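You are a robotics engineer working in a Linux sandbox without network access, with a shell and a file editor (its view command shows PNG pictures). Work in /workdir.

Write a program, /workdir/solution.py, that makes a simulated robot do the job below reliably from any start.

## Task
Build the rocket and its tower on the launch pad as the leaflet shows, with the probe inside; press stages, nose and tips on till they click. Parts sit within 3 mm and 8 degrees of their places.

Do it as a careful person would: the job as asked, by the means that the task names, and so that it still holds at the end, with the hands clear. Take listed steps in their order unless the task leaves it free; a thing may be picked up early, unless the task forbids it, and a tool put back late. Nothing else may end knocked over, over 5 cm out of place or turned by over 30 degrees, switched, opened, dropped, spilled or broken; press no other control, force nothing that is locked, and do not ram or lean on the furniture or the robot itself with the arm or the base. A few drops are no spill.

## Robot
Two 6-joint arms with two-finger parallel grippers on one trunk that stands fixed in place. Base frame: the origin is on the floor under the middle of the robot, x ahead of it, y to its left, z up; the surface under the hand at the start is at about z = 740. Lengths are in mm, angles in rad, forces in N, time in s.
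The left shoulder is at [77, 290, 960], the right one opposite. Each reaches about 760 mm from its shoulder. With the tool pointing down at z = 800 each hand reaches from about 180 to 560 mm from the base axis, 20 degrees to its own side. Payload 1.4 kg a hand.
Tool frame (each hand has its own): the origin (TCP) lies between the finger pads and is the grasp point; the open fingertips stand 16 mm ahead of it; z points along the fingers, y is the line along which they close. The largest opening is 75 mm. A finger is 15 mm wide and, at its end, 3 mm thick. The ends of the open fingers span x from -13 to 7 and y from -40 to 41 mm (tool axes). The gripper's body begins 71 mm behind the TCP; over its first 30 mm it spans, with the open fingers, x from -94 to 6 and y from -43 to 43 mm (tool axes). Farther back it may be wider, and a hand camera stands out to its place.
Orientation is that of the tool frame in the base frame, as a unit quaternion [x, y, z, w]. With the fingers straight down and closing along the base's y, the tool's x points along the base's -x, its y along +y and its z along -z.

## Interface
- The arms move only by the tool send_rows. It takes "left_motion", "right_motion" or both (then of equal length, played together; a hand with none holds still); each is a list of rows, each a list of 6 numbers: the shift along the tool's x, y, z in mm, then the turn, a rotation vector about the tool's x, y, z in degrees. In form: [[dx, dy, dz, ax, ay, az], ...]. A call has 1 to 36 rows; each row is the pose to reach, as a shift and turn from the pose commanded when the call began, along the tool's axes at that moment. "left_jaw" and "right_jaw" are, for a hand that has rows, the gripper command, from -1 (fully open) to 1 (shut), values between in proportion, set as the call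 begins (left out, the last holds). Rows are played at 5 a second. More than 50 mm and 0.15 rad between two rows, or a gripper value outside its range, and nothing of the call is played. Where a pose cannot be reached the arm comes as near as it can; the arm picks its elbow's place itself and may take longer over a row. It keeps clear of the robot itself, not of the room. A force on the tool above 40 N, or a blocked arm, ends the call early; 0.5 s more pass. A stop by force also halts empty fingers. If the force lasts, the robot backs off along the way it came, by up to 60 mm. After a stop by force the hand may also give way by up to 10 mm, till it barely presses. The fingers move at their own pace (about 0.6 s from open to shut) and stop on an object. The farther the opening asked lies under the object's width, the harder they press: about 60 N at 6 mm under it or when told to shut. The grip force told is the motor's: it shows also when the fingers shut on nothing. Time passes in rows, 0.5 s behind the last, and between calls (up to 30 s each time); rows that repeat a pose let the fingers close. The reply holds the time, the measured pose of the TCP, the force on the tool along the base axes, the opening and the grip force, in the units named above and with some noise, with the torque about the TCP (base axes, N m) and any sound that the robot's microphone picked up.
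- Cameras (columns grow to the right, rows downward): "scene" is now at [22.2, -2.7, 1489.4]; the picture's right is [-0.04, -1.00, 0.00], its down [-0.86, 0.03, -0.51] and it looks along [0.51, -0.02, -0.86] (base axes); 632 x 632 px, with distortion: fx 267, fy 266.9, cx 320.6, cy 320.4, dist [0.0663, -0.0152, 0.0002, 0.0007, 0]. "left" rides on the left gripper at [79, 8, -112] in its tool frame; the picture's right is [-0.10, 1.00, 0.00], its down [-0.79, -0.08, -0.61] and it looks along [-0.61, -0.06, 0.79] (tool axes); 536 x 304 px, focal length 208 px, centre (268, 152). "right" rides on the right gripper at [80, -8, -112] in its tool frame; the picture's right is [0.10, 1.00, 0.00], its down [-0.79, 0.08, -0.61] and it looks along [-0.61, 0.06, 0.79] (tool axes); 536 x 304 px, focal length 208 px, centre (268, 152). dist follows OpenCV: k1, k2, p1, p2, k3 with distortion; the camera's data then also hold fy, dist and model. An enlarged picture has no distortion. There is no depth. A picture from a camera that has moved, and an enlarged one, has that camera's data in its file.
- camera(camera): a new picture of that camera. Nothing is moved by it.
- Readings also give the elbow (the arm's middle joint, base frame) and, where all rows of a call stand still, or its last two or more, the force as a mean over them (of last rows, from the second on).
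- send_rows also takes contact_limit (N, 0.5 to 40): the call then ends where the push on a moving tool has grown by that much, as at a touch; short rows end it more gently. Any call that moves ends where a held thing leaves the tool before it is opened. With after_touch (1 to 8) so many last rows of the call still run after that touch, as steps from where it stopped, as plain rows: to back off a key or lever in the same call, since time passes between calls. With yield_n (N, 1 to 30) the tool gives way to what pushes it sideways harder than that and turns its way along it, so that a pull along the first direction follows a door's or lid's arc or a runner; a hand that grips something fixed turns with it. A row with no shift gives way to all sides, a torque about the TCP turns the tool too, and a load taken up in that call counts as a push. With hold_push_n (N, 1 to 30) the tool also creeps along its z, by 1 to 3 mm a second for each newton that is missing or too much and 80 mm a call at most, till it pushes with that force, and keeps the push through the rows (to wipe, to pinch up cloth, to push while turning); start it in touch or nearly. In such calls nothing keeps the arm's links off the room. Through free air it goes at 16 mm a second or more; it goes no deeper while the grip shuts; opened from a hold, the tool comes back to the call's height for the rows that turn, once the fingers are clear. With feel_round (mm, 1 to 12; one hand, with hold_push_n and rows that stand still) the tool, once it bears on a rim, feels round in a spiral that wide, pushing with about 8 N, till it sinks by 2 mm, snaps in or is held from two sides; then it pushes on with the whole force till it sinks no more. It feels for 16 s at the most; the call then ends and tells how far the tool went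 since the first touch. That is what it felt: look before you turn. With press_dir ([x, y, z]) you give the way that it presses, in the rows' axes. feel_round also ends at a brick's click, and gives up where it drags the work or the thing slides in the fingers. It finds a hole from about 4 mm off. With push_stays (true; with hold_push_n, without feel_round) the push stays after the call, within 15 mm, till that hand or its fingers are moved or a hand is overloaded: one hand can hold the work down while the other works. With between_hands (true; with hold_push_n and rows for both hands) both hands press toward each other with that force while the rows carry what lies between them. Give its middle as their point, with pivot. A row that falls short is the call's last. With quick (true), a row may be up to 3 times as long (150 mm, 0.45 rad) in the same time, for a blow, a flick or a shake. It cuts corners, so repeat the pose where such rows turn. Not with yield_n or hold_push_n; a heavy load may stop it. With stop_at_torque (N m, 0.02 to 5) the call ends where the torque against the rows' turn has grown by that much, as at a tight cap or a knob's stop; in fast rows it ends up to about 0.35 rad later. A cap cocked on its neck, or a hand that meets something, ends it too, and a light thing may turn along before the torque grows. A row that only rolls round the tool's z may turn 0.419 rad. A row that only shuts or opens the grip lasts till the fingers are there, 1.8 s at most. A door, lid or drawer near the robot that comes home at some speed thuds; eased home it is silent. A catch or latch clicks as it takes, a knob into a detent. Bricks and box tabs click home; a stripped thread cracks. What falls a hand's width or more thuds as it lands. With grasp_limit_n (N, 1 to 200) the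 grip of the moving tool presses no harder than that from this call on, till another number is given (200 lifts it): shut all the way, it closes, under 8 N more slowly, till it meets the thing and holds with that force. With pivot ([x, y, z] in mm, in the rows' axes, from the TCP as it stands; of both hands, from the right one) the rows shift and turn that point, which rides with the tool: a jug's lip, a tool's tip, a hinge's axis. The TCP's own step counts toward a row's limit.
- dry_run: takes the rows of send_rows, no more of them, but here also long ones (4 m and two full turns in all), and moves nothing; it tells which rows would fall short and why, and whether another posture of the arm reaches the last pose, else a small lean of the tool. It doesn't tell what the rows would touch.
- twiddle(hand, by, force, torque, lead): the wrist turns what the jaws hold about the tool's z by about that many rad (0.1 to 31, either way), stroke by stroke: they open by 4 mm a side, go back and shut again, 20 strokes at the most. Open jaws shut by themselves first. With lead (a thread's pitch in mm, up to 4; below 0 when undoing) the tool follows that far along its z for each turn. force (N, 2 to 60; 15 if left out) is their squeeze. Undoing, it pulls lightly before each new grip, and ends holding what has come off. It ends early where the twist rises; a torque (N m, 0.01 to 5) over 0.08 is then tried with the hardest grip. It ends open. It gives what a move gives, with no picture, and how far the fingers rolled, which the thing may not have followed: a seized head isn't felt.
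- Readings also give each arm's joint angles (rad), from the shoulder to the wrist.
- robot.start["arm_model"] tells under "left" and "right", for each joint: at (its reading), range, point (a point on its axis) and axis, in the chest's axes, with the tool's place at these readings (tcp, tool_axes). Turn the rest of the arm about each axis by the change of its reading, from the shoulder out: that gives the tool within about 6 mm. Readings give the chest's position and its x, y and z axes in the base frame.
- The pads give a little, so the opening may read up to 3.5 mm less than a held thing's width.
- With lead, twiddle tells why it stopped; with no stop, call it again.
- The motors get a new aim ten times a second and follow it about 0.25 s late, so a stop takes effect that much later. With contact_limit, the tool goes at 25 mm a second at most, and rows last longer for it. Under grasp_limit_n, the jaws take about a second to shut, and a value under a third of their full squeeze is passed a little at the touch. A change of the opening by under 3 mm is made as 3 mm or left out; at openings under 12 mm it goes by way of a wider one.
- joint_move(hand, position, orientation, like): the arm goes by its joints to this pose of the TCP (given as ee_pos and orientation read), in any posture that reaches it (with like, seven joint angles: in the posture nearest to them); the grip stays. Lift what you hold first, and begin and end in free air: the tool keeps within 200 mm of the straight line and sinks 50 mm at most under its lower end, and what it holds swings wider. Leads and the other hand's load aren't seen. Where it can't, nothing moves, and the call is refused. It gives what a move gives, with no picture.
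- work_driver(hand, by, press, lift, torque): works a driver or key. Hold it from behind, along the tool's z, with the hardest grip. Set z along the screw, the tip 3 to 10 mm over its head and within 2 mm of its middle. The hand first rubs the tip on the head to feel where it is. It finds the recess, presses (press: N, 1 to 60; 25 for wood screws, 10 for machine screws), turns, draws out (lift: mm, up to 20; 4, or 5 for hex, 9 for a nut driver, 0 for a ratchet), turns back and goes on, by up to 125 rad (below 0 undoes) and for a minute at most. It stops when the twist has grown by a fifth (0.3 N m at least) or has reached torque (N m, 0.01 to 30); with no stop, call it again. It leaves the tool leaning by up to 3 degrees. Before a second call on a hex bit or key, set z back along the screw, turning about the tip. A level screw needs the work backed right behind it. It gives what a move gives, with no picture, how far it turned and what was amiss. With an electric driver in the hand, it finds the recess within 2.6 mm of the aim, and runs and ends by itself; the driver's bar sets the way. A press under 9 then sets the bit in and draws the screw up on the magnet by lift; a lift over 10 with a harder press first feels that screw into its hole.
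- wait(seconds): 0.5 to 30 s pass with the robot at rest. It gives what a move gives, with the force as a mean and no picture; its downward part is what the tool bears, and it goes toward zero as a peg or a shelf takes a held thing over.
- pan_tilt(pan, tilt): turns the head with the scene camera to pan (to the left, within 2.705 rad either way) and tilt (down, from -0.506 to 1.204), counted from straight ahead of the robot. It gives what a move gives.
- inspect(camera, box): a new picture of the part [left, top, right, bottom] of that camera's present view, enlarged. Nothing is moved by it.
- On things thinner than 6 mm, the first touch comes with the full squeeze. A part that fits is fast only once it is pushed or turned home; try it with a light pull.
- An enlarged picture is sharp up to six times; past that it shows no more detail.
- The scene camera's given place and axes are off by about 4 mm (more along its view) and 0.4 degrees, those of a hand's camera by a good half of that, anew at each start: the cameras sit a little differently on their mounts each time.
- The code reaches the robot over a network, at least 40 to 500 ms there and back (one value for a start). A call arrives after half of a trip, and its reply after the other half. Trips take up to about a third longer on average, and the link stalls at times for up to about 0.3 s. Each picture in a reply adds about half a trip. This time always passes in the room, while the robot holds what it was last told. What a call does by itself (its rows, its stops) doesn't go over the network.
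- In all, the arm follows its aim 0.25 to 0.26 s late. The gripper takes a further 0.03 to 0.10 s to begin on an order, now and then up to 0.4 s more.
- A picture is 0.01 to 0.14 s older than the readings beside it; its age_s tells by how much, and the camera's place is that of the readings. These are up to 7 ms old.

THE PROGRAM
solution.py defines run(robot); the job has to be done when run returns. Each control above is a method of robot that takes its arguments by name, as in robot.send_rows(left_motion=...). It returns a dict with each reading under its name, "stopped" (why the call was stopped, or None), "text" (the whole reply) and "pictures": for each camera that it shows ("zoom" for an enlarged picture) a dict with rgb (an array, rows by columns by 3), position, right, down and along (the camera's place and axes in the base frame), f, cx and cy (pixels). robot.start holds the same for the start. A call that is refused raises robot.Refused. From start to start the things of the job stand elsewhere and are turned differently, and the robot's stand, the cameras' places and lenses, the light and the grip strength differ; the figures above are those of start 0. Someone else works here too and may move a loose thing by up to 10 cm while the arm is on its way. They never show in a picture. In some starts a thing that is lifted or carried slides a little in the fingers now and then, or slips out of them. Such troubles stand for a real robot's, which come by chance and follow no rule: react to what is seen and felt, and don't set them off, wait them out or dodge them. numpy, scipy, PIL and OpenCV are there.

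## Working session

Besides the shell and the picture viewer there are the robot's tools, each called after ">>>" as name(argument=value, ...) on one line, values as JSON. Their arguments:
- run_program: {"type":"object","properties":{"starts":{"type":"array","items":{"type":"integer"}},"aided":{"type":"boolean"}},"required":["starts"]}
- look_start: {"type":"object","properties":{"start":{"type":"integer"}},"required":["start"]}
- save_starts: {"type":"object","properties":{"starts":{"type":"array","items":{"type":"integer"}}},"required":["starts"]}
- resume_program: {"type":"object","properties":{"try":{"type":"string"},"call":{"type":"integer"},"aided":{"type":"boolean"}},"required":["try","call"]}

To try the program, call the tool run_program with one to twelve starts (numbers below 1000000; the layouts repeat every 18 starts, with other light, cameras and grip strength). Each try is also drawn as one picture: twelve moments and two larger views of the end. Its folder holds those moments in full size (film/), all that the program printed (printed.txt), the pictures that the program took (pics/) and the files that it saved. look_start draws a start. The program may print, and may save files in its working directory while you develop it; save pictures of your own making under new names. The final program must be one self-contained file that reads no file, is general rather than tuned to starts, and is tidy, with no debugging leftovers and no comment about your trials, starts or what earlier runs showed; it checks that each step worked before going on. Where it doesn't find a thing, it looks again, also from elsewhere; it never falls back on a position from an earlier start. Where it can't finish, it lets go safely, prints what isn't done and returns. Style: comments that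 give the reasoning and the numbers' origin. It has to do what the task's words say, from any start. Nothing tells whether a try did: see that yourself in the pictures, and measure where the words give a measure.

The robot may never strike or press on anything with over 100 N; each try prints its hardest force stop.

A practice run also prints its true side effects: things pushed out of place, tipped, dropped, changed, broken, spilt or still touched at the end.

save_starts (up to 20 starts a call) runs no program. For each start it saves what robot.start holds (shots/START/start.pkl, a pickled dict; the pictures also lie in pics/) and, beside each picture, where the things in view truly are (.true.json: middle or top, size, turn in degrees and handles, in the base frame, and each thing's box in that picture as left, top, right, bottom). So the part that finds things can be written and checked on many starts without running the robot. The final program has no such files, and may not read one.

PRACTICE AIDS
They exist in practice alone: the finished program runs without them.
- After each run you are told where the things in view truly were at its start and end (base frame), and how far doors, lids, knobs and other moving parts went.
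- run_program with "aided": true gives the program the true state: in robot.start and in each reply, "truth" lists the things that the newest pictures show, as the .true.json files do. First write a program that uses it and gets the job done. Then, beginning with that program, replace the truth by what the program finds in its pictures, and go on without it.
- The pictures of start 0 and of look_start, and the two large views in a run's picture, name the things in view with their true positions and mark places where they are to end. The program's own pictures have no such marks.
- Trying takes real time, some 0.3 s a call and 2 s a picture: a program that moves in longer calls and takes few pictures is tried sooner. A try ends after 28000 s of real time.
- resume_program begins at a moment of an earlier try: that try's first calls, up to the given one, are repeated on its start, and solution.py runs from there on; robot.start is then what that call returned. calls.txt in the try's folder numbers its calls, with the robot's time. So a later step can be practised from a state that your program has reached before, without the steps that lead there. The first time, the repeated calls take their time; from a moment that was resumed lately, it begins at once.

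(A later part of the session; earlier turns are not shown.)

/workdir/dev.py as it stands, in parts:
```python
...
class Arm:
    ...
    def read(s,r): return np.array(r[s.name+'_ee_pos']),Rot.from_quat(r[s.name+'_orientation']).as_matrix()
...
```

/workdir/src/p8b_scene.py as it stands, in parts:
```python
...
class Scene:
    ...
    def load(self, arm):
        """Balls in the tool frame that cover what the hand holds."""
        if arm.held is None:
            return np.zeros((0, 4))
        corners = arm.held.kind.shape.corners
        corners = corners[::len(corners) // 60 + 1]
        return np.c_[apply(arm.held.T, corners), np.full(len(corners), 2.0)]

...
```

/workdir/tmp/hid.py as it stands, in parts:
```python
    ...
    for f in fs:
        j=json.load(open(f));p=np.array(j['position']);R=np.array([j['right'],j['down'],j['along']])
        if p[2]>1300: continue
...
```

View /workdir/tmp/probe.png

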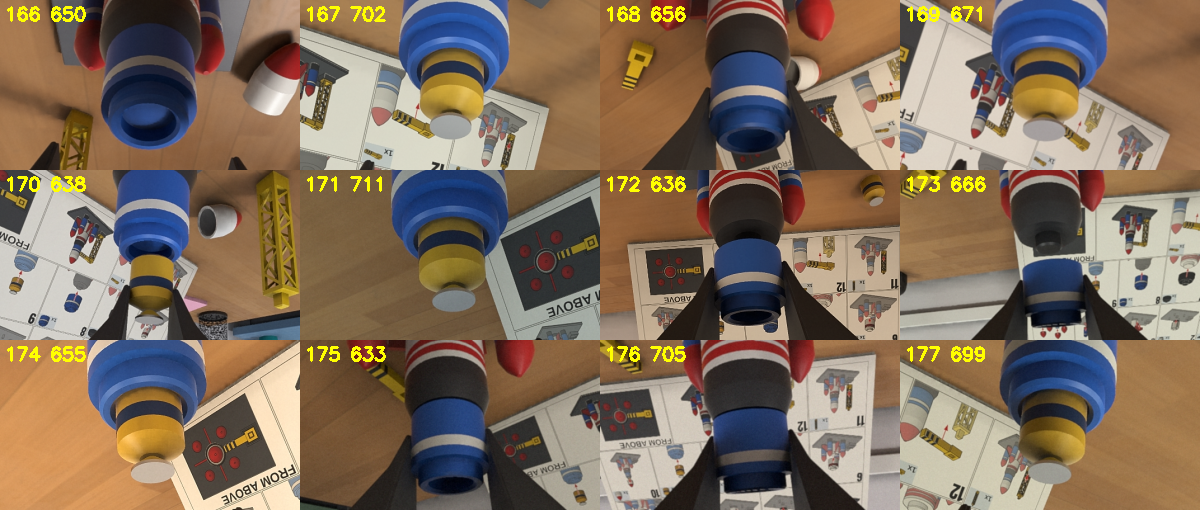

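View /workdir/tmp/fin.png

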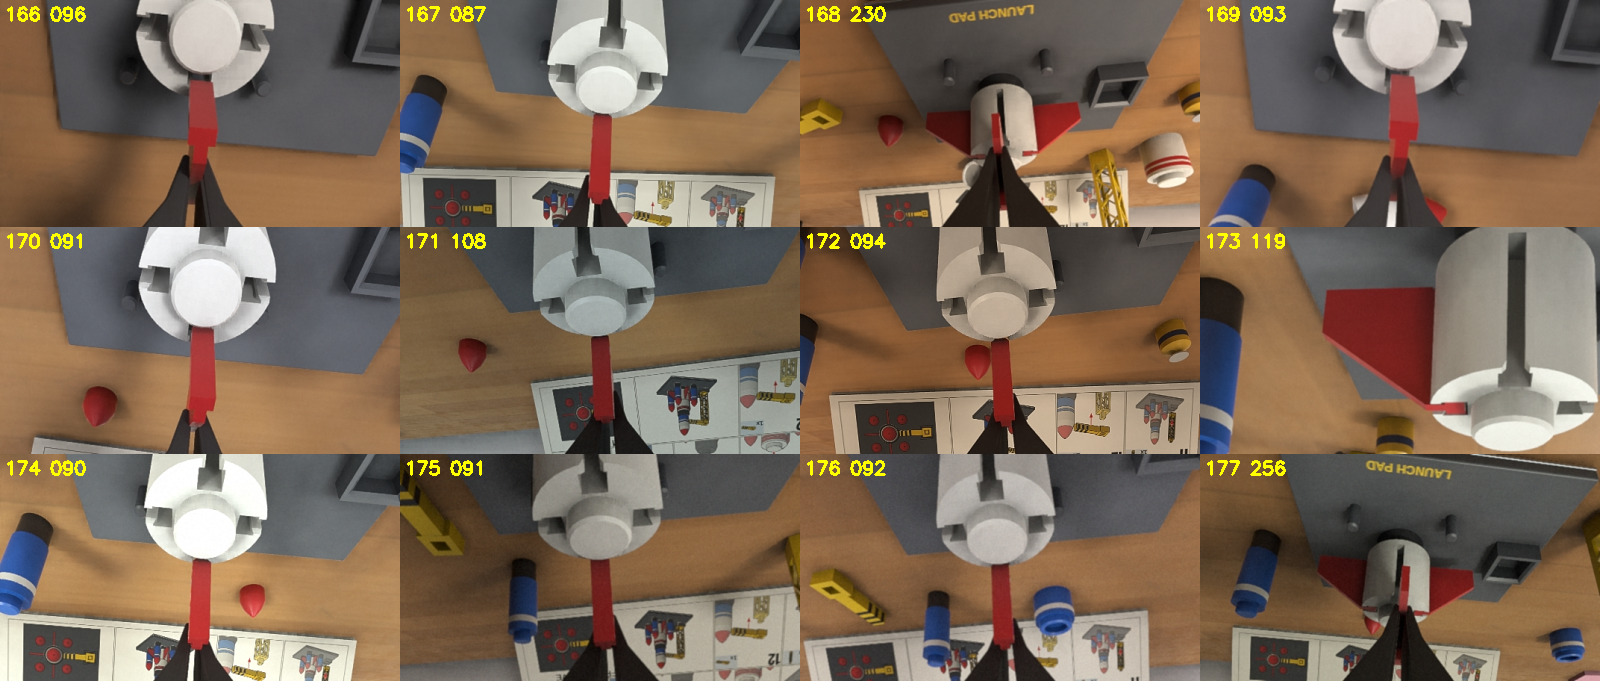

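View /workdir/tmp/m.png

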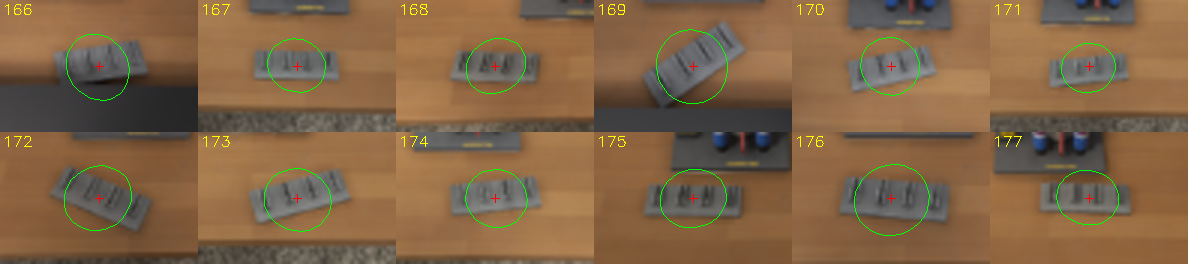

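```bash
cd /workdir && cat > tmp/hid2.py <<'EOF'
import glob,cv2,numpy as np,os,json
def key(f): return int(os.path.basename(f).split('_')[0])
def crops(n,P,half,lo,hi,maxd=330):
    out=[]
    for f in sorted(glob.glob(f'runs/070_start{n}/pics/*.json'),key=key):
        k=key(f)
        if not lo<=k<=hi: continue
        j=json.load(open(f))
        if 'position' not in j: continue
        p=np.array(j['position']);R=np.array([j['right'],j['down'],j['along']]);v=R@(np.array(P,float)-p)
        if v[2]<=0 or 'zoom' not in f: continue
        im=cv2.imread(f[:-4]+'png');h,w=im.shape[:2];u=np.array([j['cx'],j['cy']])+j['f']*v[:2]/v[2]
        if not(10<u[0]<w-10 and 10<u[1]<h-10): continue
        s=j['f']*half/v[2]
        if s<25: continue
        M=np.array([[75/s,0,75-u[0]*75/s],[0,75/s,75-u[1]*75/s]])
        c=cv2.warpAffine(im,M,(150,150),flags=cv2.INTER_AREA);cv2.putText(c,f'{n} {k}',(2,12),0,.42,(0,255,255));out.append((k,c))
    return out
def sheet(rows,name,cols=10):
    R=[]
    for r in rows:
        r=[c for k,c in r]
        if len(r)>cols: r=[r[int(i)] for i in np.linspace(0,len(r)-1,cols).round()]
        R.append(np.hstack(r+[np.zeros((150,150,3),'u1')]*(cols-len(r))))
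    cv2.imwrite(name,np.vstack(R))
pr={166:(410,-119,650),168:(510,31,656),170:(461,-69,630),172:(511,31,636),173:(561,-19,666),175:(560,30,633),176:(510,31,705)}
sheet([crops(n,(x,y,926),38,k+15,k+95) for n,(x,y,k) in pr.items()],'tmp/probe.png')
fi={166:(410,-119,96),167:(560,-119,87),171:(561,31,108),173:(561,-19,80),175:(560,30,91),177:(561,-19,85)}
sheet([crops(n,(x+30,y,800),55,k+1,k+60) for n,(x,y,k) in fi.items()],'tmp/fin.png')
EOF
python3 tmp/hid2.py; cat runs/070_start168/printed.txt; sort -k4 runs/070_start168/calls.txt | awk '{$1="";$2="";$3="";print}' | sort | uniq -c
```

```text
The rocket and its tower are built.
     58    camera
    189    inspect
     23    joint_move
      1    pan_tilt
    555    send_rows
```

View /workdir/tmp/probe.png

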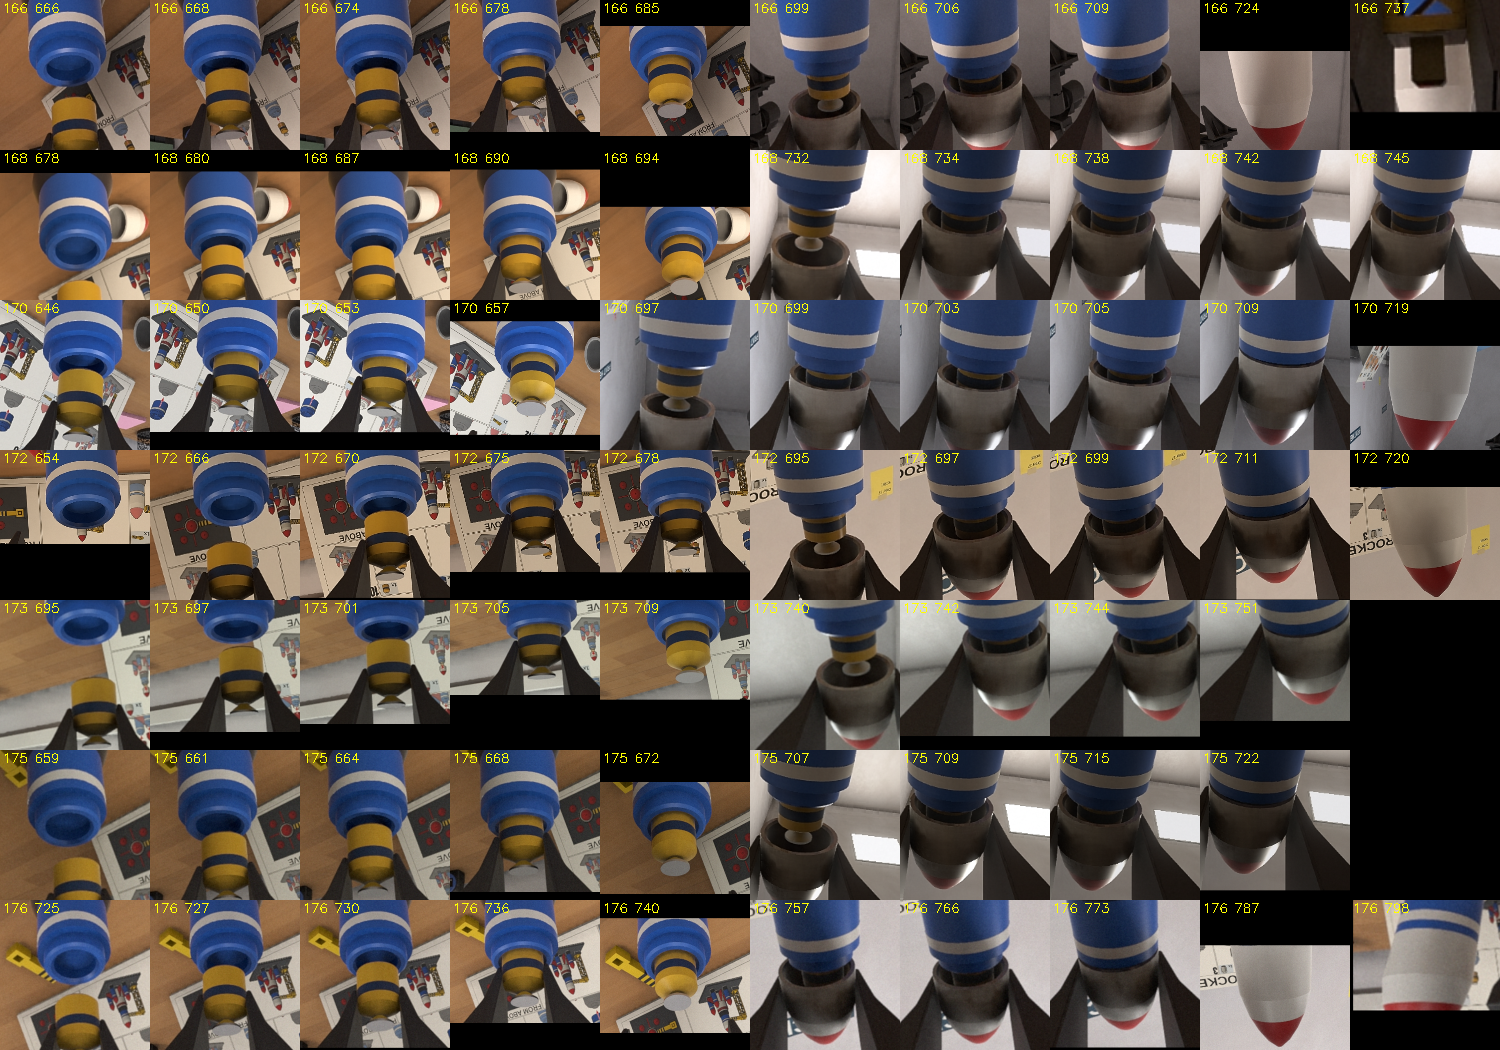

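View /workdir/tmp/fin.png

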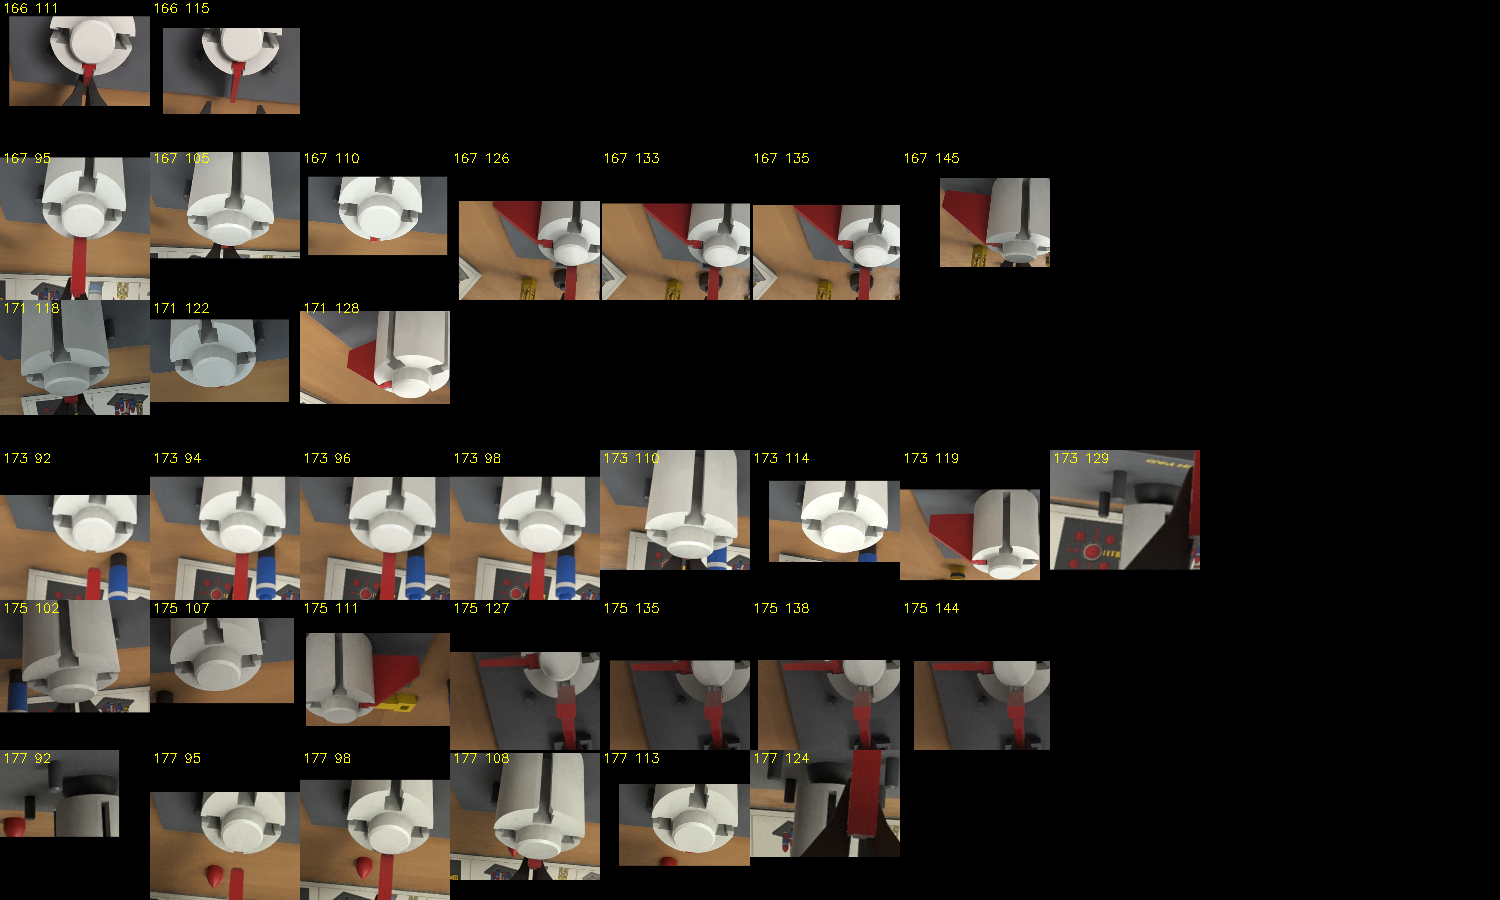

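```bash
cd /workdir && cat > tmp/h3.py <<'EOF'
exec(open('tmp/hid2.py').read().split('pr={')[0])
r=crops(177,(561+30,-19,800),55,125,330)
sheet([r[:10],r[10:20],r[20:]],'tmp/fin.png')
EOF
python3 tmp/h3.py; cmp solution.py runs/070_start177/solution.py && echo "solution.py is the file that ran"; grep -n -E "open\(|truth|imwrite|pickle|json|np\.load|np\.save" solution.py | head; grep -n -i -E "#.*(start [0-9]|trial|earlier run|tried)" solution.py | head; grep -n "^import\|^from" solution.py
```

```text
solution.py is the file that ran
2780:            self.moves[step] += 2       # so that this is tried a few times only
15:import collections
16:import contextlib
17:import itertools
19:import cv2
20:import numpy as np
21:from scipy.spatial import ConvexHull
22:from scipy.spatial.transform import Rotation
```

View /workdir/tmp/fin.png

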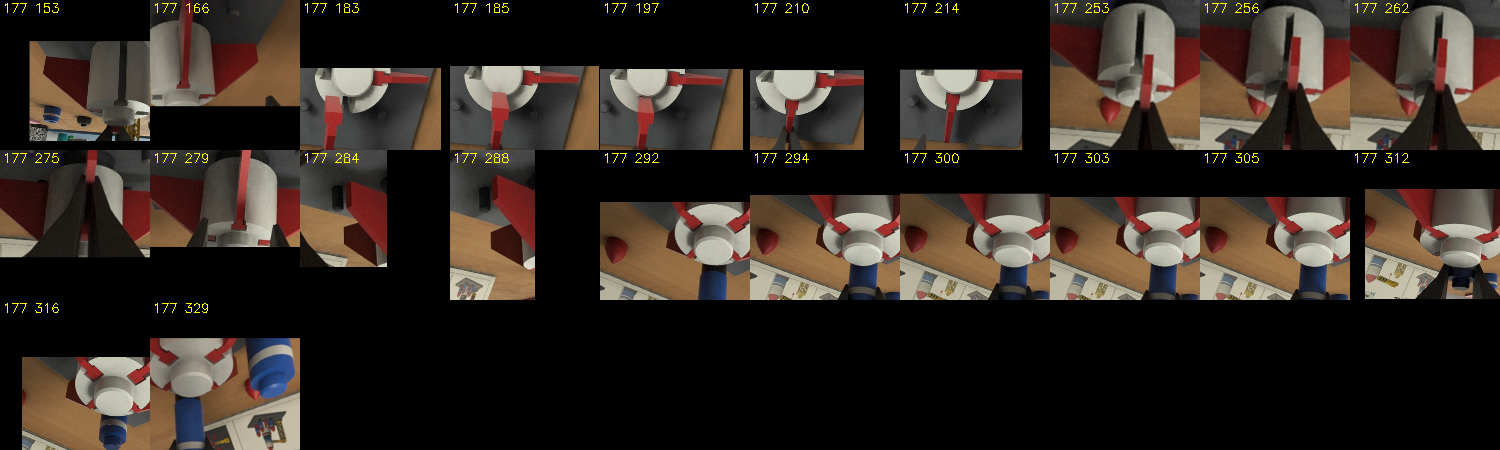

